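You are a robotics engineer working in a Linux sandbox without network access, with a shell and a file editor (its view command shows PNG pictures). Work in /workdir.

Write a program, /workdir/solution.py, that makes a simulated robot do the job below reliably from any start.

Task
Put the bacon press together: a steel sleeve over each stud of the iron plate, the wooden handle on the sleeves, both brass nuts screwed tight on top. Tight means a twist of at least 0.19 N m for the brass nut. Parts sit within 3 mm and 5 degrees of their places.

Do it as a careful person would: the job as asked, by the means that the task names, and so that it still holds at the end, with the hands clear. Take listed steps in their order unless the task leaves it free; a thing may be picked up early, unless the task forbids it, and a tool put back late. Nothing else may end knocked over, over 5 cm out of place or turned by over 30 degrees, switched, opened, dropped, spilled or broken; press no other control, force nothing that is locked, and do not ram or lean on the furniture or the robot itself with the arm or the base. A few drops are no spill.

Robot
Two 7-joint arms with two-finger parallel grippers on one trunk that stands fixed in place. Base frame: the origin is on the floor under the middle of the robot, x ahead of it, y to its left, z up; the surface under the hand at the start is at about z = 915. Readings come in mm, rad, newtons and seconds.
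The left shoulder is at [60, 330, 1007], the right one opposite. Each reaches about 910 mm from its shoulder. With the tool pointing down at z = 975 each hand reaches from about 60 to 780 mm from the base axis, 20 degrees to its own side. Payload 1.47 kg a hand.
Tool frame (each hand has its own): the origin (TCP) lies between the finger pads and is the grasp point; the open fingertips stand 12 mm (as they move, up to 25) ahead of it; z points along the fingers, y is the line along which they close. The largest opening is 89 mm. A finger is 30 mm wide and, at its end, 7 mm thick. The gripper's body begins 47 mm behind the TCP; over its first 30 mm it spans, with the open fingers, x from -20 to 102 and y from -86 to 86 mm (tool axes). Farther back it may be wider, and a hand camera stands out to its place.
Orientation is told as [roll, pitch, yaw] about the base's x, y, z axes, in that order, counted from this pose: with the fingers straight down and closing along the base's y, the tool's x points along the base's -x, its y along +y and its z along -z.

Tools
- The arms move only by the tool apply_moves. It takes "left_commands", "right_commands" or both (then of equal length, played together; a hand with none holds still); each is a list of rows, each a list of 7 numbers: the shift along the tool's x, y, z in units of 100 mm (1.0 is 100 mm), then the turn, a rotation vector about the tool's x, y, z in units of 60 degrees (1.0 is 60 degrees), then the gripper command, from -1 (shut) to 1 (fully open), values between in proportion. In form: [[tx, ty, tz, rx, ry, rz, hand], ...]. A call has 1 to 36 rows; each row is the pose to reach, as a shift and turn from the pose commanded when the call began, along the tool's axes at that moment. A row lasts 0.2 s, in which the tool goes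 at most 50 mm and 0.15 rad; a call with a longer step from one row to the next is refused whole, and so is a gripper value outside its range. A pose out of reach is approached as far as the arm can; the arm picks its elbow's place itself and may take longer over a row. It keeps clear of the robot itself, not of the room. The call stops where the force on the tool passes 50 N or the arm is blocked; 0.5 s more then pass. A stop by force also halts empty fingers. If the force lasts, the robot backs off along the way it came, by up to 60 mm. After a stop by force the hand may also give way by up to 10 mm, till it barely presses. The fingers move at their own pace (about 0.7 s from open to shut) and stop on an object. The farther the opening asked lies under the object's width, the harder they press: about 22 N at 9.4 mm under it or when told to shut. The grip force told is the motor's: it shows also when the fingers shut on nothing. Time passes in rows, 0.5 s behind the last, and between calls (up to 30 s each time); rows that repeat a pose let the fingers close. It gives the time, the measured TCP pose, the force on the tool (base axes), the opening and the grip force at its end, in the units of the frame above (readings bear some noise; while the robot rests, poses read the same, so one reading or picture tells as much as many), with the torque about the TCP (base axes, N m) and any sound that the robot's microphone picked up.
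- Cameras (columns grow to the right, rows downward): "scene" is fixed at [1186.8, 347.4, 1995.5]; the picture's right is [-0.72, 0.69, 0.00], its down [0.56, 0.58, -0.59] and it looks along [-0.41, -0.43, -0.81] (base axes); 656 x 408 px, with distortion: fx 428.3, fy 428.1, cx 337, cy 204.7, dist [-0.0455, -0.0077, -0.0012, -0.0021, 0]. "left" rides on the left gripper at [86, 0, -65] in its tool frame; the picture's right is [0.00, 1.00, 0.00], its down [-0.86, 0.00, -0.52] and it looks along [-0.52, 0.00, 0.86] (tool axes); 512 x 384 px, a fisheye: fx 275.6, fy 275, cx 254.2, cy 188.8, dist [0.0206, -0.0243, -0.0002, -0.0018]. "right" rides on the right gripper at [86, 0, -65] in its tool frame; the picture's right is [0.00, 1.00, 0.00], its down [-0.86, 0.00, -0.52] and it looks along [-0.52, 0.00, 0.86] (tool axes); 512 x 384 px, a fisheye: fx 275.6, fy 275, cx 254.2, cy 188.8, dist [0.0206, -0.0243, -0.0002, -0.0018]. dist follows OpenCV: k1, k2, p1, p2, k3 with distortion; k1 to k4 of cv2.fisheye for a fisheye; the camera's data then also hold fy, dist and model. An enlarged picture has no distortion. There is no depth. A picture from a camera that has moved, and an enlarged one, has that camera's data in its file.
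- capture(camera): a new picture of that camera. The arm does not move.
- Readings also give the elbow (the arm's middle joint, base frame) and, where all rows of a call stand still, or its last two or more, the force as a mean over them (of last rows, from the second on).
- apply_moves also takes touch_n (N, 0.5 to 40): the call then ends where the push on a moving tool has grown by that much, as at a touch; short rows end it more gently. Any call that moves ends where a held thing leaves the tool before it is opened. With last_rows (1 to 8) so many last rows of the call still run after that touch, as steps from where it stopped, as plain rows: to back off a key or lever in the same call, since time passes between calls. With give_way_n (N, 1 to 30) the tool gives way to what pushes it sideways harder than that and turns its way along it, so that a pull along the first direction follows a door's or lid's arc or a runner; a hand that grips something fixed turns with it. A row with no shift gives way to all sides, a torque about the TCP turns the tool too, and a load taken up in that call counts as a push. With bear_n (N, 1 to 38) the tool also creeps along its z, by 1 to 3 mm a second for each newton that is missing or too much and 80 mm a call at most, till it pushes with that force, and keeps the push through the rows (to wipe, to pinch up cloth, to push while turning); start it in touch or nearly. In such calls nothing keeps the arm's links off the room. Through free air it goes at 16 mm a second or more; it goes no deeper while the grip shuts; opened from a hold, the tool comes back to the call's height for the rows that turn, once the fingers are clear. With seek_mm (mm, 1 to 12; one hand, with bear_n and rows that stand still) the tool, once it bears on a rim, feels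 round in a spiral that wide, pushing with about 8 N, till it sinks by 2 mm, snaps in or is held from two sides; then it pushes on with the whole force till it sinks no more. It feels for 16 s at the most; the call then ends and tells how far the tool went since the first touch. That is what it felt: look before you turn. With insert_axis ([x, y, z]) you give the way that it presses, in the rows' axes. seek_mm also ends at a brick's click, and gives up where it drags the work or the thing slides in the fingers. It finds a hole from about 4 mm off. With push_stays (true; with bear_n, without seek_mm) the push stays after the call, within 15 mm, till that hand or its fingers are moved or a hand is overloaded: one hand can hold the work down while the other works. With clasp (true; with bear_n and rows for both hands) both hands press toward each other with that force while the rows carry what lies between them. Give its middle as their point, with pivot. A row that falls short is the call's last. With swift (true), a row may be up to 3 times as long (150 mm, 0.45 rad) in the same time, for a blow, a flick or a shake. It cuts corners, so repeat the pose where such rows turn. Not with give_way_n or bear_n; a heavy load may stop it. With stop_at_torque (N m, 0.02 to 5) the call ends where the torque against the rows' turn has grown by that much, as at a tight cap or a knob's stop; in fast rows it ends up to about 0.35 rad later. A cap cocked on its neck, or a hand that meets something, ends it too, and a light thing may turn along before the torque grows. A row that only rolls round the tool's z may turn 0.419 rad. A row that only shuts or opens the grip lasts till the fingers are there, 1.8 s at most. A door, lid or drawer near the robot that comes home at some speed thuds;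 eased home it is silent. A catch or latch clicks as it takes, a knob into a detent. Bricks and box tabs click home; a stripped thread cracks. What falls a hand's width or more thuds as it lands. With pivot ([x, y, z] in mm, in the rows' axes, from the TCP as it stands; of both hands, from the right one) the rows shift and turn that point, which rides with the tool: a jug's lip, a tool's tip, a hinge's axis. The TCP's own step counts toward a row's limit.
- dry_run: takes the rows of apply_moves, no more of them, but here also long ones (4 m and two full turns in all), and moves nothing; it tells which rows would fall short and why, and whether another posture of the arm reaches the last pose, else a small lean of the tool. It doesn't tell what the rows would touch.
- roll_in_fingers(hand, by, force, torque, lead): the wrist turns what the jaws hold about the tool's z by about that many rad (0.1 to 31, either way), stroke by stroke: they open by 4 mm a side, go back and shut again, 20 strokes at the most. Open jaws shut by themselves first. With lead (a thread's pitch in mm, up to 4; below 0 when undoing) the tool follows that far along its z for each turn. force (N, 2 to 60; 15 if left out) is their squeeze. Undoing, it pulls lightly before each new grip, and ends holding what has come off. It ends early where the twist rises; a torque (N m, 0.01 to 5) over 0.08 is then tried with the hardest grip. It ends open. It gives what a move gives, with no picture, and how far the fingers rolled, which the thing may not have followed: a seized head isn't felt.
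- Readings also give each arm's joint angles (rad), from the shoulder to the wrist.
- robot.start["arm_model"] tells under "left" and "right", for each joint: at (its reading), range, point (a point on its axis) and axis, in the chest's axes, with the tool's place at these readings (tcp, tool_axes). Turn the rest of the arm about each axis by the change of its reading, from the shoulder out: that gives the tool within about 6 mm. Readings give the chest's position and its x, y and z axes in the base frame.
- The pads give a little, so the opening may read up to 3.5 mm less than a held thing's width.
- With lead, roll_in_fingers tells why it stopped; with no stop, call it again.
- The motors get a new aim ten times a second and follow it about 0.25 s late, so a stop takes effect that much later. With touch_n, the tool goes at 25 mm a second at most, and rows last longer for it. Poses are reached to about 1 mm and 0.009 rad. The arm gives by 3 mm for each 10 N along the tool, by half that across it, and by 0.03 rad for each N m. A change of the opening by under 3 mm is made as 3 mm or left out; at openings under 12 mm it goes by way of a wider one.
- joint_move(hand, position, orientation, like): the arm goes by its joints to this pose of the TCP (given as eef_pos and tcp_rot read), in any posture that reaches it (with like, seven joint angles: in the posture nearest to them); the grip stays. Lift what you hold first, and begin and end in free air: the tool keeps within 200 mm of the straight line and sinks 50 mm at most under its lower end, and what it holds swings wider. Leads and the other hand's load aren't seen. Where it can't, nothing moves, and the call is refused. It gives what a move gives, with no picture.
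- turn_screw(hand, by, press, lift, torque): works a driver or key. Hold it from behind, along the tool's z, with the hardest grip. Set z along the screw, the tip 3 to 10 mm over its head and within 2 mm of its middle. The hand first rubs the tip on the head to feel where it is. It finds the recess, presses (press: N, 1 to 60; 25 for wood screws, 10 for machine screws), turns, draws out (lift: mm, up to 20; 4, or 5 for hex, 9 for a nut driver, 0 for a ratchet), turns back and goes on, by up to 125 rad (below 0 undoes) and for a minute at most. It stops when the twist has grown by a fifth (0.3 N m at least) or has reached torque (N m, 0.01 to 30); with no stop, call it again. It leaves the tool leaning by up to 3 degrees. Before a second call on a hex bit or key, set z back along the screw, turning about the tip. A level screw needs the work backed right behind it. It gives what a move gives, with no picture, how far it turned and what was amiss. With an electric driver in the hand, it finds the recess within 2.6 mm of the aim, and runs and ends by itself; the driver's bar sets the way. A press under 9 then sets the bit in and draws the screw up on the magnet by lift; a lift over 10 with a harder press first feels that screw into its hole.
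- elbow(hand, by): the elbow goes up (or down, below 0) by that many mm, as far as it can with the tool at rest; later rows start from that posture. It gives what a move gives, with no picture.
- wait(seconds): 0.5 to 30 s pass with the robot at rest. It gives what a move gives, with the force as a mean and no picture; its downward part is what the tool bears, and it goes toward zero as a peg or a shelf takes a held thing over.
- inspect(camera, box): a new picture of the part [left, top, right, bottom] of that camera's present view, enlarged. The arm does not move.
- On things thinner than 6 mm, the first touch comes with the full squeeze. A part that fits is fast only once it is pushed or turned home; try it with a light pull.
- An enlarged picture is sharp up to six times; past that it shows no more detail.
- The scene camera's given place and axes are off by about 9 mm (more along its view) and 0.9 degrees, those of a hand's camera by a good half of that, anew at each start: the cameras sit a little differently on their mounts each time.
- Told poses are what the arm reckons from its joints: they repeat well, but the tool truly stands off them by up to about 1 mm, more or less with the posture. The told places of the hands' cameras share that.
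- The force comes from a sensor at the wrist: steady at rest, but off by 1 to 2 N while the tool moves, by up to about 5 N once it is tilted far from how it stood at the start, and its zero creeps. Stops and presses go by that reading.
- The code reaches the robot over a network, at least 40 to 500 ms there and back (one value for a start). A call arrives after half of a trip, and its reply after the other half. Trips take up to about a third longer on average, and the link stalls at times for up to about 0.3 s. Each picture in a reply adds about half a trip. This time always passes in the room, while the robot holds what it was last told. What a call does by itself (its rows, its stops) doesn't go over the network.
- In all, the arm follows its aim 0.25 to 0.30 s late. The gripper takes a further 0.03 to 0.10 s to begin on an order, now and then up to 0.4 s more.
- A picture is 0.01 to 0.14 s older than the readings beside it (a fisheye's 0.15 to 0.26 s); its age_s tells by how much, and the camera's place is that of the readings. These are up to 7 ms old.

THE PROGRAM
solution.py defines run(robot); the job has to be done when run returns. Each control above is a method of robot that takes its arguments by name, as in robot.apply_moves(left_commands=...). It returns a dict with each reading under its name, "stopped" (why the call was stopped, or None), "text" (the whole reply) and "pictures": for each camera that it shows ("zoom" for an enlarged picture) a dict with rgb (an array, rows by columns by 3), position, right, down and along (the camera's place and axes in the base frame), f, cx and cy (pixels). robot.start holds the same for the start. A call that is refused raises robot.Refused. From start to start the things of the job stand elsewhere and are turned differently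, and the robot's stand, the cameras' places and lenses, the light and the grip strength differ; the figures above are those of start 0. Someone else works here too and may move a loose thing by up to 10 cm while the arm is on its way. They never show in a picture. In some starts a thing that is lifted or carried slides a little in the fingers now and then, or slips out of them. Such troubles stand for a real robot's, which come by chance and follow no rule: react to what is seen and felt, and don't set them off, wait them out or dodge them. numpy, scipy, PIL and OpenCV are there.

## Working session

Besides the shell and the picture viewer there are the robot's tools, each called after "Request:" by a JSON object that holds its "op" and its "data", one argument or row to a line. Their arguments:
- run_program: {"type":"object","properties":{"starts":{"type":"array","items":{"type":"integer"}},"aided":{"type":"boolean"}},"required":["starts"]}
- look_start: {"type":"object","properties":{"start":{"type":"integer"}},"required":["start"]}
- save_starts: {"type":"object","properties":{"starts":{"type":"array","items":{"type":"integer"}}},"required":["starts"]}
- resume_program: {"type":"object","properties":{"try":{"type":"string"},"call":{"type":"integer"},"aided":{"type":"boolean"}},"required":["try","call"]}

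Start 0 reads:
t: 0.0
left_eef_pos: [351.7, 172.6, 1224.2]
left_tcp_rot: [0.002, 0.0, 0.002]
left_ft_force: [0.0, 0.0, 0.0]
left_torque: [0.0, 0.0, 0.0]
left_grip_width: 88.8
left_finger_force: 0.1
left_joint angles: [1.272, -0.429, -0.506, 1.628, -0.215, 1.887, -2.403]
left_elbow: [61.0, 413.9, 1291.9]
right_eef_pos: [372.1, -121.8, 1194.1]
right_tcp_rot: [0.0, 0.002, 0.0]
right_ft_force: [0.0, 0.0, 0.0]
right_torque: [0.0, 0.0, 0.0]
right_grip_width: 88.8
right_finger_force: 0.0
right_joint angles: [0.981, -0.272, -0.305, 1.648, -0.082, 1.756, -2.471]
right_elbow: [55.9, -364.0, 1302.9]
chest position: [-0.1, -0.1, 1006.9]
chest axes: [[1.0, -0.0002, 0.0], [0.0002, 1.0, 0.0], [0.0, 0.0, 1.0]]
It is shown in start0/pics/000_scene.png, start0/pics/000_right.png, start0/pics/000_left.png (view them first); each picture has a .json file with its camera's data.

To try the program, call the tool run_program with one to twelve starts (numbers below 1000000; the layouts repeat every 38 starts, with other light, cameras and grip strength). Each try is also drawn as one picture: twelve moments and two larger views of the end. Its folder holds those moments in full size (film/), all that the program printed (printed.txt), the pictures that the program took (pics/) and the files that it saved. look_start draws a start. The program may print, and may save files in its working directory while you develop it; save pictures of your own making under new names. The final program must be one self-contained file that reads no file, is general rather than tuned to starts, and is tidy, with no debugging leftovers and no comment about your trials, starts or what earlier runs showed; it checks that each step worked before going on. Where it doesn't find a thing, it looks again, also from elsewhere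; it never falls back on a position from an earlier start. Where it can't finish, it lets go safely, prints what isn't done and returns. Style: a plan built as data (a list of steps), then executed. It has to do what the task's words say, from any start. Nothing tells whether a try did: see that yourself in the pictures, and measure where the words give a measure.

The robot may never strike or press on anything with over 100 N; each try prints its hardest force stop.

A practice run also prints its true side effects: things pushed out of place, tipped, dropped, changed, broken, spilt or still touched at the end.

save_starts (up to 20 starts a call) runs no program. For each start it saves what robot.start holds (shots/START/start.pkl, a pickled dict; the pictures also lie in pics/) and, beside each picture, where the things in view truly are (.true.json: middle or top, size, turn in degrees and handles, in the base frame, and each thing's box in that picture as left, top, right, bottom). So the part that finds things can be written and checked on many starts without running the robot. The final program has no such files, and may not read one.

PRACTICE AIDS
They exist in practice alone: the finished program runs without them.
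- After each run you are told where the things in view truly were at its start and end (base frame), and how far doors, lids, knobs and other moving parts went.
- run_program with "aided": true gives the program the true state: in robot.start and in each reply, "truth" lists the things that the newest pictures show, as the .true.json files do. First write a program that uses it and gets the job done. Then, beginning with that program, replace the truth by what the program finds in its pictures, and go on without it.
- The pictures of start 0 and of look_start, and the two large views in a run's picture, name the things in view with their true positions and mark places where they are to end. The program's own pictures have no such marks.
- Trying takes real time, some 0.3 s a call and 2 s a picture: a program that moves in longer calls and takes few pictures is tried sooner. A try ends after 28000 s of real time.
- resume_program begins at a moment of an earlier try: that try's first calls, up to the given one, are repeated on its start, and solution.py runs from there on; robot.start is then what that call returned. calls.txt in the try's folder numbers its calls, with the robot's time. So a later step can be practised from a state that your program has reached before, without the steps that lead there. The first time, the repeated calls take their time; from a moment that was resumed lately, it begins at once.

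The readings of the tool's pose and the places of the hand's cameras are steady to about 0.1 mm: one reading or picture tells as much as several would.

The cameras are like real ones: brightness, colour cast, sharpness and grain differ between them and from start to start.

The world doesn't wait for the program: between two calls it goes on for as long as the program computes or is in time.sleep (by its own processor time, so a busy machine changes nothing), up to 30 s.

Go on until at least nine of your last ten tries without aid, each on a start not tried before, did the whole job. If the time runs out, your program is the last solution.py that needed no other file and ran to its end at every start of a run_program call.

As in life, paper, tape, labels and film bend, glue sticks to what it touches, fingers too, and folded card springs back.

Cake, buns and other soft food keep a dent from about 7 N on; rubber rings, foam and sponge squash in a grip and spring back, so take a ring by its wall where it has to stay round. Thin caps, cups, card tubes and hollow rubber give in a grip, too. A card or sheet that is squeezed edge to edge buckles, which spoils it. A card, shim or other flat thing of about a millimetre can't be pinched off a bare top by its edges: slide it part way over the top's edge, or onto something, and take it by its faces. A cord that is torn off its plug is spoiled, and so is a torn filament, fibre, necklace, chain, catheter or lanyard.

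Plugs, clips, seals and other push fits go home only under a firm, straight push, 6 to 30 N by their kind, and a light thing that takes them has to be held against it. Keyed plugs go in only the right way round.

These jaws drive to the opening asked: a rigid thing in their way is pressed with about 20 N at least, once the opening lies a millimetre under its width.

```bash
cd /workdir; ls -laR . | head -50; cat start0/pics/*.json; nproc; free -g; python3 -c "import cv2, scipy, numpy; print(cv2.__version__, scipy.__version__, numpy.__version__)"; pip list 2>/dev/null
```

```text
.:
total 16
drwxr-xr-x  4 agent agent 4096 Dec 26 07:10 .
drwxr-xr-x 22 root  root  4096 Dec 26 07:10 ..
drwxr-xr-x  2 agent agent 4096 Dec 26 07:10 pics
drwxr-xr-x  3 agent agent 4096 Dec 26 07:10 start0

./pics:
total 8
drwxr-xr-x 2 agent agent 4096 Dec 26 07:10 .
drwxr-xr-x 4 agent agent 4096 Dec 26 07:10 ..

./start0:
total 12
drwxr-xr-x 3 agent agent 4096 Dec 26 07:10 .
drwxr-xr-x 4 agent agent 4096 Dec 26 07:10 ..
drwxr-xr-x 2 agent agent 4096 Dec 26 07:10 pics

./start0/pics:
total 936
drwxr-xr-x 2 agent agent   4096 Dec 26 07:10 .
drwxr-xr-x 3 agent agent   4096 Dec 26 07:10 ..
-rw-r--r-- 1 agent agent    271 Jan  1  1970 000_left.json
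-rw-r--r-- 1 agent agent 304257 Jan  1  1970 000_left.png
-rw-r--r-- 1 agent agent    274 Jan  1  1970 000_right.json
-rw-r--r-- 1 agent agent 238582 Jan  1  1970 000_right.png
-rw-r--r-- 1 agent agent    275 Jan  1  1970 000_scene.json
-rw-r--r-- 1 agent agent 387892 Jan  1  1970 000_scene.png
{"position": [265.4, 170.8, 1288.6], "right": [-0.0004, 1.0, 0.0001], "down": [0.8549, 0.0003, 0.5188], "along": [0.5189, 0.0003, -0.8549], "f": 275.6, "cx": 254.2, "cy": 188.8, "fy": 275.0, "dist": [0.0206, -0.0243, -0.0002, -0.0018], "model": "fisheye", "age_s": 0.169}{"position": [285.7, -121.0, 1258.8], "right": [0.0019, 1.0, -0.0017], "down": [0.8561, -0.0007, 0.5167], "along": [0.5167, -0.0024, -0.8561], "f": 275.6, "cx": 254.2, "cy": 188.8, "fy": 275.0, "dist": [0.0206, -0.0243, -0.0002, -0.0018], "model": "fisheye", "age_s": 0.215}{"position": [1186.8, 347.4, 1995.5], "right": [-0.7195, 0.6945, 0.0], "down": [0.5599, 0.58, -0.5917], "along": [-0.411, -0.4257, -0.8062], "f": 428.3, "cx": 337.0, "cy": 204.7, "fy": 428.1, "dist": [-0.0455, -0.0077, -0.0012, -0.0021, 0], "model": "radial", "age_s": 0.016}2
               total        used        free      shared  buff/cache   available
Mem:               3           0           3           0           0           3
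Swap:              0           0           0
4.12.0 1.16.1 2.3.5
```

View /workdir/start0/pics/000_scene.png

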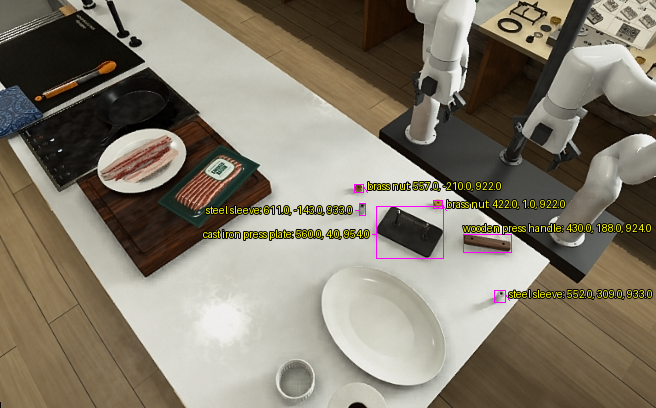

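View /workdir/start0/pics/000_right.png

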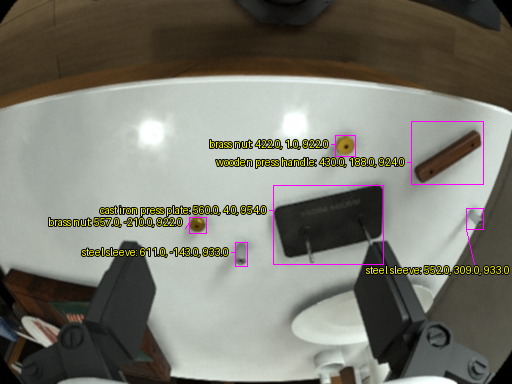

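View /workdir/start0/pics/000_left.png

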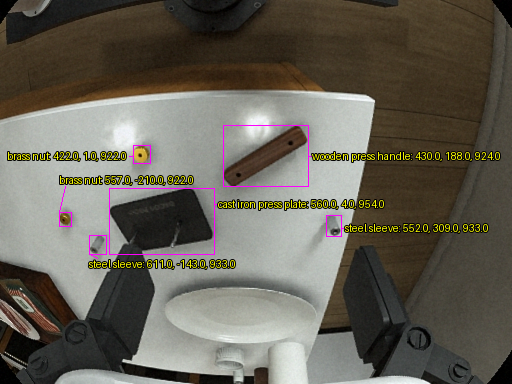

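Request:
{"op": "save_starts", "data": {
  "starts": [0,1,2,3,4,5,6,7,8,9,10,11,12,13,14,15,16,17,18,19]
}}

```text
shots/0: start.pkl, pics/000_scene.true.json, pics/000_right.true.json, pics/000_left.true.json
shots/1: start.pkl, pics/000_scene.true.json, pics/000_right.true.json, pics/000_left.true.json
shots/2: start.pkl, pics/000_scene.true.json, pics/000_right.true.json, pics/000_left.true.json
shots/3: start.pkl, pics/000_scene.true.json, pics/000_right.true.json, pics/000_left.true.json
shots/4: start.pkl, pics/000_scene.true.json, pics/000_right.true.json, pics/000_left.true.json
shots/5: start.pkl, pics/000_scene.true.json, pics/000_right.true.json, pics/000_left.true.json
shots/6: start.pkl, pics/000_scene.true.json, pics/000_right.true.json, pics/000_left.true.json
shots/7: start.pkl, pics/000_scene.true.json, pics/000_right.true.json, pics/000_left.true.json
shots/8: start.pkl, pics/000_scene.true.json, pics/000_right.true.json, pics/000_left.true.json
shots/9: start.pkl, pics/000_scene.true.json, pics/000_right.true.json, pics/000_left.true.json
shots/10: start.pkl, pics/000_scene.true.json, pics/000_right.true.json, pics/000_left.true.json
shots/11: start.pkl, pics/000_scene.true.json, pics/000_right.true.json, pics/000_left.true.json
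shots/12: start.pkl, pics/000_scene.true.json, pics/000_right.true.json, pics/000_left.true.json
shots/13: start.pkl, pics/000_scene.true.json, pics/000_right.true.json, pics/000_left.true.json
shots/14: start.pkl, pics/000_scene.true.json, pics/000_right.true.json, pics/000_left.true.json
shots/15: start.pkl, pics/000_scene.true.json, pics/000_right.true.json, pics/000_left.true.json
shots/16: start.pkl, pics/000_scene.true.json, pics/000_right.true.json, pics/000_left.true.json
shots/17: start.pkl, pics/000_scene.true.json, pics/000_right.true.json, pics/000_left.true.json
shots/18: start.pkl, pics/000_scene.true.json, pics/000_right.true.json, pics/000_left.true.json
shots/19: start.pkl, pics/000_scene.true.json, pics/000_right.true.json, pics/000_left.true.json
```

Request:
{"op": "look_start", "data": {
  "start": 1
}}

```text
t: 0.0
left_eef_pos: [304.7, 99.6, 1274.8]
left_tcp_rot: [0.001, 0.0, -0.002]
left_ft_force: [0.0, 0.0, 0.0]
left_torque: [0.0, 0.0, 0.0]
left_grip_width: 88.9
left_finger_force: 0.0
left_joint angles: [0.686, -0.23, 0.052, 1.356, 0.012, 2.016, -2.402]
left_elbow: [45.9, 338.0, 1304.1]
right_eef_pos: [342.6, -188.8, 1271.7]
right_tcp_rot: [0.002, -0.001, 0.0]
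right_ft_force: [0.0, 0.0, 0.0]
right_torque: [0.0, 0.0, 0.0]
right_grip_width: 88.9
right_finger_force: 0.1
right_joint angles: [1.354, -0.394, -0.557, 1.426, -0.23, 2.044, -2.416]
right_elbow: [72.0, -405.9, 1295.0]
chest position: [0.1, -0.1, 1007.0]
chest axes: [[1.0, -0.0002, 0.0], [0.0002, 1.0, 0.0], [0.0, 0.0, 1.0]]
pictures: runs/002_start1/pics/000_scene.png, runs/002_start1/pics/000_right.png, runs/002_start1/pics/000_left.png
```

Request:
{"op": "save_starts", "data": {
  "starts": [20,21,22,23,24,25,26,27]
}}

```text
shots/20: start.pkl, pics/000_scene.true.json, pics/000_right.true.json, pics/000_left.true.json
shots/21: start.pkl, pics/000_scene.true.json, pics/000_right.true.json, pics/000_left.true.json
shots/22: start.pkl, pics/000_scene.true.json, pics/000_right.true.json, pics/000_left.true.json
shots/23: start.pkl, pics/000_scene.true.json, pics/000_right.true.json, pics/000_left.true.json
shots/24: start.pkl, pics/000_scene.true.json, pics/000_right.true.json, pics/000_left.true.json
shots/25: start.pkl, pics/000_scene.true.json, pics/000_right.true.json, pics/000_left.true.json
shots/26: start.pkl, pics/000_scene.true.json, pics/000_right.true.json, pics/000_left.true.json
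shots/27: start.pkl, pics/000_scene.true.json, pics/000_right.true.json, pics/000_left.true.json
```

```bash
cd /workdir; ls shots/0 shots/0/pics; cat shots/0/pics/000_scene.true.json; echo; cat shots/0/pics/000_left.true.json; python3 -c "
import pickle
s=pickle.load(open('shots/0/start.pkl','rb'))
for k,v in s.items():
    if k=='pictures':
        for c,p in v.items(): print(c,{a:(b if a!='rgb' else b.shape) for a,b in p.items()})
    else: print(k,repr(v))
"
```

```text
shots/0:
pics
start.pkl

shots/0/pics:
000_left.json
000_left.png
000_left.true.json
000_right.json
000_right.png
000_right.true.json
000_scene.json
000_scene.png
000_scene.true.json
{"time_s": 0.0, "things": [{"name": "cast iron press plate", "centre": [560.0, 4.0, 954.0], "size": [172.0, 108.0, 77.0], "yaw": -75.0, "tilt": 0, "foot_top_z": [915.0, 992.0], "box": [376, 206, 443, 258]}, {"name": "steel sleeve", "centre": [611.0, -143.0, 933.0], "size": [18.0, 18.0, 36.0], "yaw": -43.0, "tilt": 0, "foot_top_z": [915.0, 951.0], "box": [359, 203, 365, 215]}, {"name": "steel sleeve", "centre": [552.0, 309.0, 933.0], "size": [18.0, 18.0, 36.0], "yaw": -112.0, "tilt": 0, "foot_top_z": [915.0, 951.0], "box": [494, 290, 505, 302]}, {"name": "wooden press handle", "centre": [430.0, 188.0, 924.0], "size": [134.0, 28.0, 18.0], "yaw": -55.0, "tilt": 0, "foot_top_z": [915.0, 933.0], "box": [463, 234, 511, 252]}, {"name": "brass nut", "centre": [422.0, 1.0, 922.0], "size": [26.0, 26.0, 15.0], "yaw": -161.0, "tilt": 0, "foot_top_z": [915.0, 930.0], "box": [433, 200, 442, 208]}, {"name": "brass nut", "centre": [557.0, -210.0, 922.0], "size": [26.0, 26.0, 15.0], "yaw": 96.0, "tilt": 0, "foot_top_z": [915.0, 930.0], "box": [354, 184, 363, 192]}]}
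{"time_s": 0.0, "things": [{"name": "cast iron press plate", "centre": [560.0, 4.0, 954.0], "size": [172.0, 108.0, 77.0], "yaw": -75.0, "tilt": 0, "foot_top_z": [915.0, 992.0], "box": [109, 188, 214, 254]}, {"name": "steel sleeve", "centre": [611.0, -143.0, 933.0], "size": [18.0, 18.0, 36.0], "yaw": -43.0, "tilt": 0, "foot_top_z": [915.0, 951.0], "box": [89, 235, 106, 254]}, {"name": "steel sleeve", "centre": [552.0, 309.0, 933.0], "size": [18.0, 18.0, 36.0], "yaw": -112.0, "tilt": 0, "foot_top_z": [915.0, 951.0], "box": [326, 215, 341, 236]}, {"name": "wooden press handle", "centre": [430.0, 188.0, 924.0], "size": [134.0, 28.0, 18.0], "yaw": -55.0, "tilt": 0, "foot_top_z": [915.0, 933.0], "box": [223, 125, 308, 186]}, {"name": "brass nut", "centre": [422.0, 1.0, 922.0], "size": [26.0, 26.0, 15.0], "yaw": -161.0, "tilt": 0, "foot_top_z": [915.0, 930.0], "box": [133, 145, 150, 163]}, {"name": "brass nut", "centre": [557.0, -210.0, 922.0], "size": [26.0, 26.0, 15.0], "yaw": 96.0, "tilt": 0, "foot_top_z": [915.0, 930.0], "box": [59, 212, 71, 226]}]}stopped None
text 't: 0.0\nleft_eef_pos: [351.7, 172.6, 1224.2]\nleft_tcp_rot: [0.002, 0.0, 0.002]\nleft_ft_force: [0.0, 0.0, 0.0]\nleft_torque: [0.0, 0.0, 0.0]\nleft_grip_width: 88.8\nleft_finger_force: 0.1\nleft_joint angles: [1.272, -0.429, -0.506, 1.628, -0.215, 1.887, -2.403]\nleft_elbow: [61.0, 413.9, 1291.9]\nright_eef_pos: [372.1, -121.8, 1194.1]\nright_tcp_rot: [0.0, 0.002, 0.0]\nright_ft_force: [0.0, 0.0, 0.0]\nright_torque: [0.0, 0.0, 0.0]\nright_grip_width: 88.8\nright_finger_force: 0.0\nright_joint angles: [0.981, -0.272, -0.305, 1.648, -0.082, 1.756, -2.471]\nright_elbow: [55.9, -364.0, 1302.9]\nchest position: [-0.1, -0.1, 1006.9]\nchest axes: [[1.0, -0.0002, 0.0], [0.0002, 1.0, 0.0], [0.0, 0.0, 1.0]]'
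t 0.0
left_eef_pos [351.7, 172.6, 1224.2]
left_tcp_rot [0.002, 0.0, 0.002]
left_ft_force [0.0, 0.0, 0.0]
left_torque [0.0, 0.0, 0.0]
left_grip_width 88.8
left_finger_force 0.1
left_joint angles [1.272, -0.429, -0.506, 1.628, -0.215, 1.887, -2.403]
left_elbow [61.0, 413.9, 1291.9]
right_eef_pos [372.1, -121.8, 1194.1]
right_tcp_rot [0.0, 0.002, 0.0]
right_ft_force [0.0, 0.0, 0.0]
right_torque [0.0, 0.0, 0.0]
right_grip_width 88.8
right_finger_force 0.0
right_joint angles [0.981, -0.272, -0.305, 1.648, -0.082, 1.756, -2.471]
right_elbow [55.9, -364.0, 1302.9]
chest position [-0.1, -0.1, 1006.9]
chest axes [[1.0, -0.0002, 0.0], [0.0002, 1.0, 0.0], [0.0, 0.0, 1.0]]
scene {'position': array([1186.8,  347.4, 1995.5]), 'right': array([-0.7195,  0.6945,  0.    ]), 'down': array([ 0.5599,  0.58  , -0.5917]), 'along': array([-0.411 , -0.4257, -0.8062]), 'f': 428.3, 'cx': 337.0, 'cy': 204.7, 'fy': 428.1, 'dist': array([-0.0455, -0.0077, -0.0012, -0.0021,  0.    ]), 'model': 'radial', 'age_s': 0.016, 'rgb': (408, 656, 3)}
right {'position': array([ 285.7, -121. , 1258.8]), 'right': array([ 0.0019,  1.    , -0.0017]), 'down': array([ 8.561e-01, -7.000e-04,  5.167e-01]), 'along': array([ 0.5167, -0.0024, -0.8561]), 'f': 275.6, 'cx': 254.2, 'cy': 188.8, 'fy': 275.0, 'dist': array([ 0.0206, -0.0243, -0.0002, -0.0018]), 'model': 'fisheye', 'age_s': 0.215, 'rgb': (384, 512, 3)}
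left {'position': array([ 265.4,  170.8, 1288.6]), 'right': array([-4.e-04,  1.e+00,  1.e-04]), 'down': array([8.549e-01, 3.000e-04, 5.188e-01]), 'along': array([ 5.189e-01,  3.000e-04, -8.549e-01]), 'f': 275.6, 'cx': 254.2, 'cy': 188.8, 'fy': 275.0, 'dist': array([ 0.0206, -0.0243, -0.0002, -0.0018]), 'model': 'fisheye', 'age_s': 0.169, 'rgb': (384, 512, 3)}
arm_model {'left': {'at': [1.27165, -0.4297, -0.50615, 1.62909, -0.21537, 1.88688, -2.40297], 'range': [[-3.05433, 3.05433], [-2.02458, 2.05949], [-3.05433, 3.05433], [-0.05236, 3.15905], [-3.05433, 3.05433], [-1.65806, 3.10669], [-3.05433, 3.05433]], 'point': [[60.0, 330.0, 0.0], [60.0, 330.0, 0.0], [24.0, 446.7, 266.4], [60.6, 414.3, 285.5], [295.2, 223.4, 463.9], [295.2, 223.4, 463.9], [351.6, 172.4, 366.9]], 'axis': [[0.0, 0.0, -1.0], [0.9556, 0.2947, 0.0], [0.1228, -0.3981, -0.9091], [0.7059, 0.6789, -0.202], [-0.7035, 0.6391, -0.3108], [0.6721, 0.7405, 0.0013], [-0.0008, -0.0009, 1.0]], 'slides': [False, False, False, False, False, False, False], 'tcp': [351.7, 172.5, 217.1], 'tool_axes': [[-1.0, -0.0016, -0.0008], [-0.0016, 1.0, 0.0009], [0.0008, 0.0009, -1.0]]}, 'right': {'at': [0.98018, -0.27279, -0.30526, 1.64724, -0.08203, 1.75598, -2.47069], 'range': [[-3.05433, 3.05433], [-2.02458, 2.05949], [-3.05433, 3.05433], [-0.05236, 3.15905], [-3.05433, 3.05433], [-1.65806, 3.10669], [-3.05433, 3.05433]], 'point': [[60.0, -330.0, 0.0], [60.0, -330.0, 0.0], [16.1, -395.5, 282.2], [56.0, -364.3, 295.7], [312.8, -168.8, 434.1], [312.8, -168.8, 434.1], [372.2, -121.7, 337.0]], 'axis': [[0.0, 0.0, 1.0], [-0.8306, 0.5569, 0.0], [-0.15, -0.2237, 0.963], [-0.631, 0.7716, 0.081], [0.7704, 0.6109, 0.1826], [-0.6214, 0.7835, 0.0004], [-0.0014, -0.0006, -1.0]], 'slides': [False, False, False, False, False, False, False], 'tcp':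 [372.0, -121.8, 187.2], 'tool_axes': [[-1.0, 0.0005, 0.0014], [0.0005, 1.0, -0.0006], [-0.0014, -0.0006, -1.0]]}}
```

```bash
cd /workdir; python3 -c "
import json,pickle
for i in range(28):
    th={}
    for c in ['scene','left','right']:
        for t in json.load(open(f'shots/{i}/pics/000_{c}.true.json'))['things']:
            th.setdefault((t['name'],tuple(t['centre'])),[t,''])[1]+=c[0]
    s=pickle.load(open(f'shots/{i}/start.pkl','rb'))
    print(i,s['left_eef_pos'],s['right_eef_pos'],s['scene' if 0 else 'pictures']['scene']['position'],s['chest position'])
    for k,(t,c) in sorted(th.items()): print('    ',t['name'],t['centre'],t['size'],t['yaw'],t['tilt'],t['foot_top_z'],c)
"
python3 -c "
from PIL import Image
import numpy as np
for c in ['scene','left','right']:
  for part in range(2):
    ims=[Image.open(f'/workdir/shots/{i}/pics/000_{c}.png') for i in range(part*12,part*12+12)]
    w,h=ims[0].size
    M=Image.new('RGB',(w*3,h*4))
    for i,im in enumerate(ims): M.paste(im,((i%3)*w,(i//3)*h))
    M.save(f'/tmp/m_{c}{part}.png')
"
```

```text
0 [351.7, 172.6, 1224.2] [372.1, -121.8, 1194.1] [1186.8  347.4 1995.5] [-0.1, -0.1, 1006.9]
     brass nut [422.0, 1.0, 922.0] [26.0, 26.0, 15.0] -161.0 0 [915.0, 930.0] slr
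     brass nut [557.0, -210.0, 922.0] [26.0, 26.0, 15.0] 96.0 0 [915.0, 930.0] slr
     cast iron press plate [560.0, 4.0, 954.0] [172.0, 108.0, 77.0] -75.0 0 [915.0, 992.0] slr
     steel sleeve [552.0, 309.0, 933.0] [18.0, 18.0, 36.0] -112.0 0 [915.0, 951.0] slr
     steel sleeve [611.0, -143.0, 933.0] [18.0, 18.0, 36.0] -43.0 0 [915.0, 951.0] slr
     wooden press handle [430.0, 188.0, 924.0] [134.0, 28.0, 18.0] -55.0 0 [915.0, 933.0] slr
1 [304.7, 99.6, 1274.8] [342.6, -188.8, 1271.7] [1147.7  365.1 1934.9] [0.1, -0.1, 1007.0]
     brass nut [469.0, -36.0, 922.0] [26.0, 26.0, 15.0] -115.0 0 [915.0, 930.0] slr
     brass nut [494.0, -146.0, 922.0] [26.0, 26.0, 15.0] 24.0 0 [915.0, 930.0] slr
     cast iron press plate [634.0, -55.0, 954.0] [172.0, 108.0, 77.0] -83.0 0 [915.0, 992.0] slr
     steel sleeve [454.0, -87.0, 933.0] [18.0, 18.0, 36.0] 131.0 0 [915.0, 951.0] slr
     steel sleeve [540.0, 14.0, 933.0] [18.0, 18.0, 36.0] -92.0 0 [915.0, 951.0] slr
     wooden press handle [509.0, 136.0, 924.0] [134.0, 28.0, 18.0] -54.0 0 [915.0, 933.0] slr
2 [401.1, 540.2, 1147.6] [304.2, -246.4, 1201.2] [1566.3 -316.2 2075.8] [0.0, -0.2, 1006.8]
     brass nut [429.0, -277.0, 922.0] [26.0, 26.0, 15.0] 94.0 0 [915.0, 930.0] slr
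     brass nut [598.0, -204.0, 922.0] [26.0, 26.0, 15.0] -39.0 0 [915.0, 930.0] slr
     cast iron press plate [503.0, -138.0, 954.0] [172.0, 108.0, 77.0] -90.0 0 [915.0, 992.0] slr
     steel sleeve [517.0, 47.0, 933.0] [18.0, 18.0, 36.0] -175.0 0 [915.0, 951.0] slr
     steel sleeve [598.0, 39.0, 933.0] [18.0, 18.0, 36.0] -33.0 0 [915.0, 951.0] slr
     wooden press handle [409.0, 66.0, 924.0] [134.0, 28.0, 18.0] -102.0 0 [915.0, 933.0] slr
3 [370.2, 127.8, 1207.5] [324.1, -219.8, 1208.1] [1403.8  196.7 1885.3] [-0.0, -0.1, 1006.9]
     brass nut [495.0, -273.0, 922.0] [26.0, 26.0, 15.0] -88.0 0 [915.0, 930.0] slr
     brass nut [615.0, -217.0, 922.0] [26.0, 26.0, 15.0] 100.0 0 [915.0, 930.0] slr
     cast iron press plate [590.0, -43.0, 954.0] [172.0, 108.0, 77.0] -89.0 0 [915.0, 992.0] slr
     steel sleeve [470.0, -65.0, 933.0] [18.0, 18.0, 36.0] 173.0 0 [915.0, 951.0] slr
     steel sleeve [483.0, -140.0, 933.0] [18.0, 18.0, 36.0] -106.0 0 [915.0, 951.0] slr
     wooden press handle [607.0, 188.0, 924.0] [134.0, 28.0, 18.0] -98.0 0 [915.0, 933.0] slr
4 [373.7, 116.7, 1173.2] [363.0, -145.6, 1179.4] [1408.9  192.2 1891.6] [-0.1, 0.1, 1007.0]
     brass nut [422.0, -117.0, 922.0] [26.0, 26.0, 15.0] -3.0 0 [915.0, 930.0] slr
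     brass nut [771.0, -185.0, 922.0] [26.0, 26.0, 15.0] -7.0 0 [915.0, 930.0] slr
     cast iron press plate [549.0, -7.0, 954.0] [172.0, 108.0, 77.0] -98.0 0 [915.0, 992.0] slr
     steel sleeve [491.0, 120.0, 933.0] [18.0, 18.0, 36.0] 175.0 0 [915.0, 951.0] slr
     steel sleeve [648.0, 154.0, 933.0] [18.0, 18.0, 36.0] -161.0 0 [915.0, 951.0] slr
     wooden press handle [546.0, 197.0, 924.0] [134.0, 28.0, 18.0] -78.0 0 [915.0, 933.0] slr
5 [297.3, 117.7, 1271.2] [332.2, -207.8, 1262.3] [1251.9    4.4 2055.6] [0.0, 0.0, 1007.0]
     brass nut [400.0, -105.0, 922.0] [26.0, 26.0, 15.0] 125.0 0 [915.0, 930.0] slr
     brass nut [453.0, 81.0, 922.0] [26.0, 26.0, 15.0] 163.0 0 [915.0, 930.0] slr
     cast iron press plate [568.0, -100.0, 954.0] [172.0, 108.0, 77.0] -86.0 0 [915.0, 992.0] slr
     steel sleeve [451.0, -31.0, 933.0] [18.0, 18.0, 36.0] -46.0 0 [915.0, 951.0] slr
     steel sleeve [673.0, -66.0, 933.0] [18.0, 18.0, 36.0] 112.0 0 [915.0, 951.0] slr
     wooden press handle [574.0, 113.0, 924.0] [134.0, 28.0, 18.0] -78.0 0 [915.0, 933.0] slr
6 [321.0, 224.5, 1241.9] [380.6, -91.3, 1168.6] [1501.9   82.5 1878.5] [-0.1, 0.2, 1006.9]
     brass nut [452.0, -159.0, 922.0] [26.0, 26.0, 15.0] -34.0 0 [915.0, 930.0] slr
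     brass nut [729.0, -59.0, 922.0] [26.0, 26.0, 15.0] 78.0 0 [915.0, 930.0] slr
     cast iron press plate [615.0, 84.0, 954.0] [172.0, 108.0, 77.0] -93.0 0 [915.0, 992.0] slr
     steel sleeve [473.0, 244.0, 933.0] [18.0, 18.0, 36.0] -47.0 0 [915.0, 951.0] slr
     steel sleeve [509.0, 171.0, 933.0] [18.0, 18.0, 36.0] -162.0 0 [915.0, 951.0] slr
     wooden press handle [572.0, 257.0, 924.0] [134.0, 28.0, 18.0] -88.0 0 [915.0, 933.0] slr
7 [351.6, 172.8, 1245.9] [372.5, -120.5, 1184.5] [1367.9 -304.7 2033.4] [-0.1, -0.1, 1007.0]
     brass nut [359.0, -186.0, 922.0] [26.0, 26.0, 15.0] -100.0 0 [915.0, 930.0] slr
     brass nut [378.0, 103.0, 922.0] [26.0, 26.0, 15.0] -71.0 0 [915.0, 930.0] slr
     cast iron press plate [542.0, -48.0, 954.0] [172.0, 108.0, 77.0] -116.0 0 [915.0, 992.0] slr
     steel sleeve [379.0, -127.0, 933.0] [18.0, 18.0, 36.0] -98.0 0 [915.0, 951.0] slr
     steel sleeve [516.0, 242.0, 933.0] [18.0, 18.0, 36.0] 15.0 0 [915.0, 951.0] slr
     wooden press handle [533.0, 137.0, 924.0] [134.0, 28.0, 18.0] -81.0 0 [915.0, 933.0] slr
8 [364.1, 146.1, 1249.5] [353.6, -167.8, 1198.3] [ 862.8  463.9 1954.3] [-0.0, 0.1, 1007.1]
     brass nut [567.0, -173.0, 922.0] [26.0, 26.0, 15.0] -23.0 0 [915.0, 930.0] slr
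     brass nut [647.0, -206.0, 922.0] [26.0, 26.0, 15.0] -113.0 0 [915.0, 930.0] slr
     cast iron press plate [643.0, -7.0, 954.0] [172.0, 108.0, 77.0] -102.0 0 [915.0, 992.0] slr
     steel sleeve [532.0, -26.0, 933.0] [18.0, 18.0, 36.0] 92.0 0 [915.0, 951.0] slr
     steel sleeve [701.0, 223.0, 933.0] [18.0, 18.0, 36.0] -39.0 0 [915.0, 951.0] slr
     wooden press handle [523.0, 97.0, 924.0] [134.0, 28.0, 18.0] -78.0 0 [915.0, 933.0] slr
9 [361.8, 149.7, 1189.1] [347.9, -179.3, 1190.3] [1095.2  571.1 1676.9] [0.0, -0.1, 1007.1]
     brass nut [553.0, -252.0, 922.0] [26.0, 26.0, 15.0] 159.0 0 [915.0, 930.0] slr
     brass nut [574.0, -104.0, 922.0] [26.0, 26.0, 15.0] -27.0 0 [915.0, 930.0] slr
     cast iron press plate [455.0, -74.0, 954.0] [172.0, 108.0, 77.0] -71.0 0 [915.0, 992.0] slr
     steel sleeve [302.0, -2.0, 933.0] [18.0, 18.0, 36.0] 133.0 0 [915.0, 951.0] slr
     steel sleeve [556.0, 220.0, 933.0] [18.0, 18.0, 36.0] -103.0 0 [915.0, 951.0] slr
     wooden press handle [509.0, 118.0, 924.0] [134.0, 28.0, 18.0] -75.0 0 [915.0, 933.0] slr
10 [347.4, 180.6, 1264.3] [293.5, -129.5, 1269.8] [1155.7  459.  1753.9] [0.1, 0.1, 1007.2]
     brass nut [394.0, -240.0, 922.0] [26.0, 26.0, 15.0] -79.0 0 [915.0, 930.0] slr
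     brass nut [700.0, -170.0, 922.0] [26.0, 26.0, 15.0] -58.0 0 [915.0, 930.0] slr
     cast iron press plate [474.0, -17.0, 954.0] [172.0, 108.0, 77.0] -91.0 0 [915.0, 992.0] slr
     steel sleeve [338.0, 166.0, 933.0] [18.0, 18.0, 36.0] 135.0 0 [915.0, 951.0] slr
     steel sleeve [524.0, 128.0, 933.0] [18.0, 18.0, 36.0] -34.0 0 [915.0, 951.0] slr
     wooden press handle [456.0, 164.0, 924.0] [134.0, 28.0, 18.0] -93.0 0 [915.0, 933.0] slr
11 [294.3, 127.8, 1267.5] [357.9, -159.1, 1256.7] [ 679.8  695.5 1670.1] [0.0, -0.0, 1006.9]
     brass nut [394.0, 58.0, 922.0] [26.0, 26.0, 15.0] 137.0 0 [915.0, 930.0] slr
     brass nut [614.0, 52.0, 922.0] [26.0, 26.0, 15.0] 10.0 0 [915.0, 930.0] slr
     cast iron press plate [519.0, -79.0, 954.0] [172.0, 108.0, 77.0] -86.0 0 [915.0, 992.0] slr
     steel sleeve [533.0, 68.0, 933.0] [18.0, 18.0, 36.0] 63.0 0 [915.0, 951.0] slr
     steel sleeve [621.0, 126.0, 933.0] [18.0, 18.0, 36.0] 11.0 0 [915.0, 951.0] slr
     wooden press handle [481.0, 161.0, 924.0] [134.0, 28.0, 18.0] -91.0 0 [915.0, 933.0] slr
12 [327.8, 214.0, 1262.3] [416.9, -512.1, 1232.0] [1492.4  -97.  1979.1] [0.1, 0.1, 1006.9]
     brass nut [666.0, -23.0, 922.0] [26.0, 26.0, 15.0] -101.0 0 [915.0, 930.0] slr
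     brass nut [674.0, 169.0, 922.0] [26.0, 26.0, 15.0] -21.0 0 [915.0, 930.0] slr
     cast iron press plate [561.0, 75.0, 954.0] [172.0, 108.0, 77.0] -95.0 0 [915.0, 992.0] slr
     steel sleeve [621.0, 369.0, 933.0] [18.0, 18.0, 36.0] -130.0 0 [915.0, 951.0] slr
     steel sleeve [666.0, 333.0, 933.0] [18.0, 18.0, 36.0] 179.0 0 [915.0, 951.0] slr
     wooden press handle [572.0, 254.0, 924.0] [134.0, 28.0, 18.0] -111.0 0 [915.0, 933.0] slr
13 [341.3, 192.2, 1271.6] [308.8, -85.1, 1251.0] [1346.3  391.4 1747.8] [0.0, 0.1, 1007.1]
     brass nut [568.0, 101.0, 922.0] [26.0, 26.0, 15.0] -169.0 0 [915.0, 930.0] slr
     brass nut [627.0, -201.0, 922.0] [26.0, 26.0, 15.0] -57.0 0 [915.0, 930.0] slr
     cast iron press plate [527.0, -44.0, 954.0] [172.0, 108.0, 77.0] -88.0 0 [915.0, 992.0] slr
     steel sleeve [491.0, 266.0, 933.0] [18.0, 18.0, 36.0] 167.0 0 [915.0, 951.0] slr
     steel sleeve [623.0, 64.0, 933.0] [18.0, 18.0, 36.0] -61.0 0 [915.0, 951.0] slr
     wooden press handle [495.0, 129.0, 924.0] [134.0, 28.0, 18.0] -99.0 0 [915.0, 933.0] slr
14 [305.9, 95.3, 1267.9] [355.8, -163.8, 1191.1] [ 940.1  600.5 1729. ] [0.2, -0.1, 1006.9]
     brass nut [615.0, -209.0, 922.0] [26.0, 26.0, 15.0] -172.0 0 [915.0, 930.0] slr
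     brass nut [652.0, 109.0, 922.0] [26.0, 26.0, 15.0] -55.0 0 [915.0, 930.0] slr
     cast iron press plate [604.0, -63.0, 954.0] [172.0, 108.0, 77.0] -101.0 0 [915.0, 992.0] slr
     steel sleeve [445.0, -62.0, 933.0] [18.0, 18.0, 36.0] 49.0 0 [915.0, 951.0] slr
     steel sleeve [503.0, -21.0, 933.0] [18.0, 18.0, 36.0] 70.0 0 [915.0, 951.0] slr
     wooden press handle [512.0, 148.0, 924.0] [134.0, 28.0, 18.0] -99.0 0 [915.0, 933.0] slr
15 [370.7, 125.7, 1192.0] [356.4, -162.3, 1172.2] [1907.4 -659.1 1977.7] [-0.2, 0.0, 1007.1]
     brass nut [529.0, 46.0, 922.0] [26.0, 26.0, 15.0] 167.0 0 [915.0, 930.0] slr
     brass nut [660.0, -104.0, 922.0] [26.0, 26.0, 15.0] 61.0 0 [915.0, 930.0] slr
     cast iron press plate [554.0, -80.0, 954.0] [172.0, 108.0, 77.0] -84.0 0 [915.0, 992.0] slr
     steel sleeve [454.0, 38.0, 933.0] [18.0, 18.0, 36.0] -126.0 0 [915.0, 951.0] slr
     steel sleeve [553.0, 156.0, 933.0] [18.0, 18.0, 36.0] 101.0 0 [915.0, 951.0] slr
     wooden press handle [654.0, 106.0, 924.0] [134.0, 28.0, 18.0] -111.0 0 [915.0, 933.0] slr
16 [359.0, 155.8, 1201.4] [330.1, -210.1, 1274.7] [1521.2 -123.6 1884.3] [-0.2, -0.1, 1007.1]
     brass nut [573.0, -213.0, 922.0] [26.0, 26.0, 15.0] -117.0 0 [915.0, 930.0] slr
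     brass nut [632.0, -241.0, 922.0] [26.0, 26.0, 15.0] -28.0 0 [915.0, 930.0] slr
     cast iron press plate [487.0, -66.0, 954.0] [172.0, 108.0, 77.0] -92.0 0 [915.0, 992.0] slr
     steel sleeve [481.0, 195.0, 933.0] [18.0, 18.0, 36.0] -149.0 0 [915.0, 951.0] slr
     steel sleeve [528.0, -214.0, 933.0] [18.0, 18.0, 36.0] 154.0 0 [915.0, 951.0] slr
     wooden press handle [579.0, 147.0, 924.0] [134.0, 28.0, 18.0] -48.0 0 [915.0, 933.0] slr
17 [334.0, 206.4, 1249.9] [375.1, -112.2, 1234.3] [1594.  -604.  1724.2] [0.1, -0.0, 1007.0]
     brass nut [428.0, -218.0, 922.0] [26.0, 26.0, 15.0] 169.0 0 [915.0, 930.0] slr
     brass nut [503.0, 174.0, 922.0] [26.0, 26.0, 15.0] 50.0 0 [915.0, 930.0] slr
     cast iron press plate [524.0, 37.0, 954.0] [172.0, 108.0, 77.0] -90.0 0 [915.0, 992.0] slr
     steel sleeve [616.0, 5.0, 933.0] [18.0, 18.0, 36.0] 118.0 0 [915.0, 951.0] slr
     steel sleeve [627.0, -37.0, 933.0] [18.0, 18.0, 36.0] -174.0 0 [915.0, 951.0] slr
     wooden press handle [422.0, 232.0, 924.0] [134.0, 28.0, 18.0] -103.0 0 [915.0, 933.0] slr
18 [367.5, 134.6, 1214.9] [340.2, -194.0, 1198.7] [1736.1 -243.6 1657.3] [-0.2, -0.2, 1007.0]
     brass nut [552.0, -209.0, 922.0] [26.0, 26.0, 15.0] -160.0 0 [915.0, 930.0] slr
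     brass nut [618.0, -237.0, 922.0] [26.0, 26.0, 15.0] -3.0 0 [915.0, 930.0] slr
     cast iron press plate [617.0, -13.0, 954.0] [172.0, 108.0, 77.0] -109.0 0 [915.0, 992.0] slr
     steel sleeve [508.0, -60.0, 933.0] [18.0, 18.0, 36.0] -75.0 0 [915.0, 951.0] slr
     steel sleeve [597.0, -144.0, 933.0] [18.0, 18.0, 36.0] 164.0 0 [915.0, 951.0] slr
     wooden press handle [464.0, 110.0, 924.0] [134.0, 28.0, 18.0] -67.0 0 [915.0, 933.0] slr
19 [314.8, 57.5, 1269.2] [309.3, -240.7, 1206.4] [ 734.6  615.6 1704.4] [-0.0, 0.1, 1007.0]
     brass nut [444.0, -382.0, 922.0] [26.0, 26.0, 15.0] 177.0 0 [915.0, 930.0] slr
     brass nut [539.0, -283.0, 922.0] [26.0, 26.0, 15.0] -171.0 0 [915.0, 930.0] slr
     cast iron press plate [545.0, -149.0, 954.0] [172.0, 108.0, 77.0] -96.0 0 [915.0, 992.0] slr
     steel sleeve [585.0, 7.0, 933.0] [18.0, 18.0, 36.0] -63.0 0 [915.0, 951.0] slr
     steel sleeve [592.0, 147.0, 933.0] [18.0, 18.0, 36.0] 135.0 0 [915.0, 951.0] slr
     wooden press handle [438.0, 42.0, 924.0] [134.0, 28.0, 18.0] -61.0 0 [915.0, 933.0] slr
20 [369.4, 130.1, 1184.8] [346.0, -183.3, 1244.3] [1056.3  533.1 1795.3] [0.1, 0.1, 1007.1]
     brass nut [541.0, -243.0, 922.0] [26.0, 26.0, 15.0] 107.0 0 [915.0, 930.0] slr
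     brass nut [699.0, -170.0, 922.0] [26.0, 26.0, 15.0] -24.0 0 [915.0, 930.0] slr
     cast iron press plate [605.0, -51.0, 954.0] [172.0, 108.0, 77.0] -92.0 0 [915.0, 992.0] slr
     steel sleeve [625.0, 101.0, 933.0] [18.0, 18.0, 36.0] 113.0 0 [915.0, 951.0] slr
     steel sleeve [657.0, 169.0, 933.0] [18.0, 18.0, 36.0] -157.0 0 [915.0, 951.0] slr
     wooden press handle [528.0, 155.0, 924.0] [134.0, 28.0, 18.0] -72.0 0 [915.0, 933.0] slr
21 [359.6, 155.1, 1244.2] [354.4, -166.5, 1208.1] [1198.4  580.3 1651.8] [0.1, -0.1, 1007.2]
     brass nut [362.0, 107.0, 922.0] [26.0, 26.0, 15.0] 45.0 0 [915.0, 930.0] slr
     brass nut [548.0, -185.0, 922.0] [26.0, 26.0, 15.0] -175.0 0 [915.0, 930.0] slr
     cast iron press plate [557.0, 18.0, 954.0] [172.0, 108.0, 77.0] -81.0 0 [915.0, 992.0] slr
     steel sleeve [568.0, -115.0, 933.0] [18.0, 18.0, 36.0] 180.0 0 [915.0, 951.0] slr
     steel sleeve [623.0, 277.0, 933.0] [18.0, 18.0, 36.0] 99.0 0 [915.0, 951.0] slr
     wooden press handle [527.0, 208.0, 924.0] [134.0, 28.0, 18.0] -72.0 0 [915.0, 933.0] slr
22 [332.0, 208.0, 1252.5] [377.8, -104.8, 1206.2] [ 699.9  546.1 2025.2] [-0.0, -0.1, 1006.9]
     brass nut [492.0, -161.0, 922.0] [26.0, 26.0, 15.0] -147.0 0 [915.0, 930.0] slr
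     brass nut [569.0, -36.0, 922.0] [26.0, 26.0, 15.0] 167.0 0 [915.0, 930.0] slr
     cast iron press plate [498.0, 90.0, 954.0] [172.0, 108.0, 77.0] -95.0 0 [915.0, 992.0] slr
     steel sleeve [342.0, 148.0, 933.0] [18.0, 18.0, 36.0] -58.0 0 [915.0, 951.0] slr
     steel sleeve [527.0, 217.0, 933.0] [18.0, 18.0, 36.0] -102.0 0 [915.0, 951.0] slr
     wooden press handle [493.0, 309.0, 924.0] [134.0, 28.0, 18.0] -116.0 0 [915.0, 933.0] slr
23 [382.5, 81.1, 1182.4] [331.4, -208.7, 1233.4] [1606.2 -363.9 1855. ] [0.0, -0.0, 1007.0]
     brass nut [466.0, -151.0, 922.0] [26.0, 26.0, 15.0] -11.0 0 [915.0, 930.0] slr
     brass nut [605.0, -216.0, 922.0] [26.0, 26.0, 15.0] 68.0 0 [915.0, 930.0] slr
     cast iron press plate [614.0, 7.0, 954.0] [172.0, 108.0, 77.0] -88.0 0 [915.0, 992.0] slr
     steel sleeve [462.0, 68.0, 933.0] [18.0, 18.0, 36.0] 30.0 0 [915.0, 951.0] slr
     steel sleeve [513.0, -140.0, 933.0] [18.0, 18.0, 36.0] -41.0 0 [915.0, 951.0] slr
     wooden press handle [489.0, 208.0, 924.0] [134.0, 28.0, 18.0] -106.0 0 [915.0, 933.0] slr
24 [405.4, 533.4, 1170.6] [321.7, -223.1, 1261.7] [ 857.2  618.9 2144.2] [-0.0, 0.1, 1007.0]
     brass nut [532.0, -216.0, 922.0] [26.0, 26.0, 15.0] 107.0 0 [915.0, 930.0] slr
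     brass nut [687.0, -236.0, 922.0] [26.0, 26.0, 15.0] -45.0 0 [915.0, 930.0] slr
     cast iron press plate [645.0, -103.0, 954.0] [172.0, 108.0, 77.0] -99.0 0 [915.0, 992.0] slr
     steel sleeve [429.0, -89.0, 933.0] [18.0, 18.0, 36.0] 12.0 0 [915.0, 951.0] slr
     steel sleeve [671.0, 65.0, 933.0] [18.0, 18.0, 36.0] 166.0 0 [915.0, 951.0] slr
     wooden press handle [558.0, 133.0, 924.0] [134.0, 28.0, 18.0] -75.0 0 [915.0, 933.0] slr
25 [353.0, 170.1, 1247.4] [371.4, -124.1, 1210.5] [1440.9 -265.3 1908.9] [0.1, -0.0, 1007.0]
     brass nut [305.0, -18.0, 922.0] [26.0, 26.0, 15.0] 163.0 0 [915.0, 930.0] slr
     brass nut [404.0, -219.0, 922.0] [26.0, 26.0, 15.0] -171.0 0 [915.0, 930.0] slr
     cast iron press plate [478.0, 43.0, 954.0] [172.0, 108.0, 77.0] -97.0 0 [915.0, 992.0] slr
     steel sleeve [321.0, 102.0, 933.0] [18.0, 18.0, 36.0] -6.0 0 [915.0, 951.0] slr
     steel sleeve [574.0, 94.0, 933.0] [18.0, 18.0, 36.0] -145.0 0 [915.0, 951.0] slr
     wooden press handle [446.0, 230.0, 924.0] [134.0, 28.0, 18.0] -112.0 0 [915.0, 933.0] slr
26 [357.7, 160.9, 1194.8] [372.3, -122.6, 1236.4] [ 543.8  640.6 2301.9] [0.1, 0.1, 1007.1]
     brass nut [394.0, 7.0, 922.0] [26.0, 26.0, 15.0] 137.0 0 [915.0, 930.0] slr
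     brass nut [630.0, -224.0, 922.0] [26.0, 26.0, 15.0] -101.0 0 [915.0, 930.0] slr
     cast iron press plate [507.0, -94.0, 954.0] [172.0, 108.0, 77.0] -89.0 0 [915.0, 992.0] slr
     steel sleeve [409.0, 85.0, 933.0] [18.0, 18.0, 36.0] 120.0 0 [915.0, 951.0] slr
     steel sleeve [495.0, 215.0, 933.0] [18.0, 18.0, 36.0] 71.0 0 [915.0, 951.0] slr
     wooden press handle [479.0, 89.0, 924.0] [134.0, 28.0, 18.0] -84.0 0 [915.0, 933.0] slr
27 [353.4, 168.4, 1236.7] [364.4, -144.1, 1249.2] [ 925.6  392.2 1997.1] [0.1, 0.0, 1007.1]
     brass nut [397.0, -238.0, 922.0] [26.0, 26.0, 15.0] 123.0 0 [915.0, 930.0] slr
     brass nut [528.0, -129.0, 922.0] [26.0, 26.0, 15.0] -48.0 0 [915.0, 930.0] slr
     cast iron press plate [446.0, 23.0, 954.0] [172.0, 108.0, 77.0] -93.0 0 [915.0, 992.0] slr
     steel sleeve [555.0, 77.0, 933.0] [18.0, 18.0, 36.0] -86.0 0 [915.0, 951.0] slr
     steel sleeve [573.0, 249.0, 933.0] [18.0, 18.0, 36.0] 75.0 0 [915.0, 951.0] slr
     wooden press handle [386.0, 229.0, 924.0] [134.0, 28.0, 18.0] -113.0 0 [915.0, 933.0] slr
```

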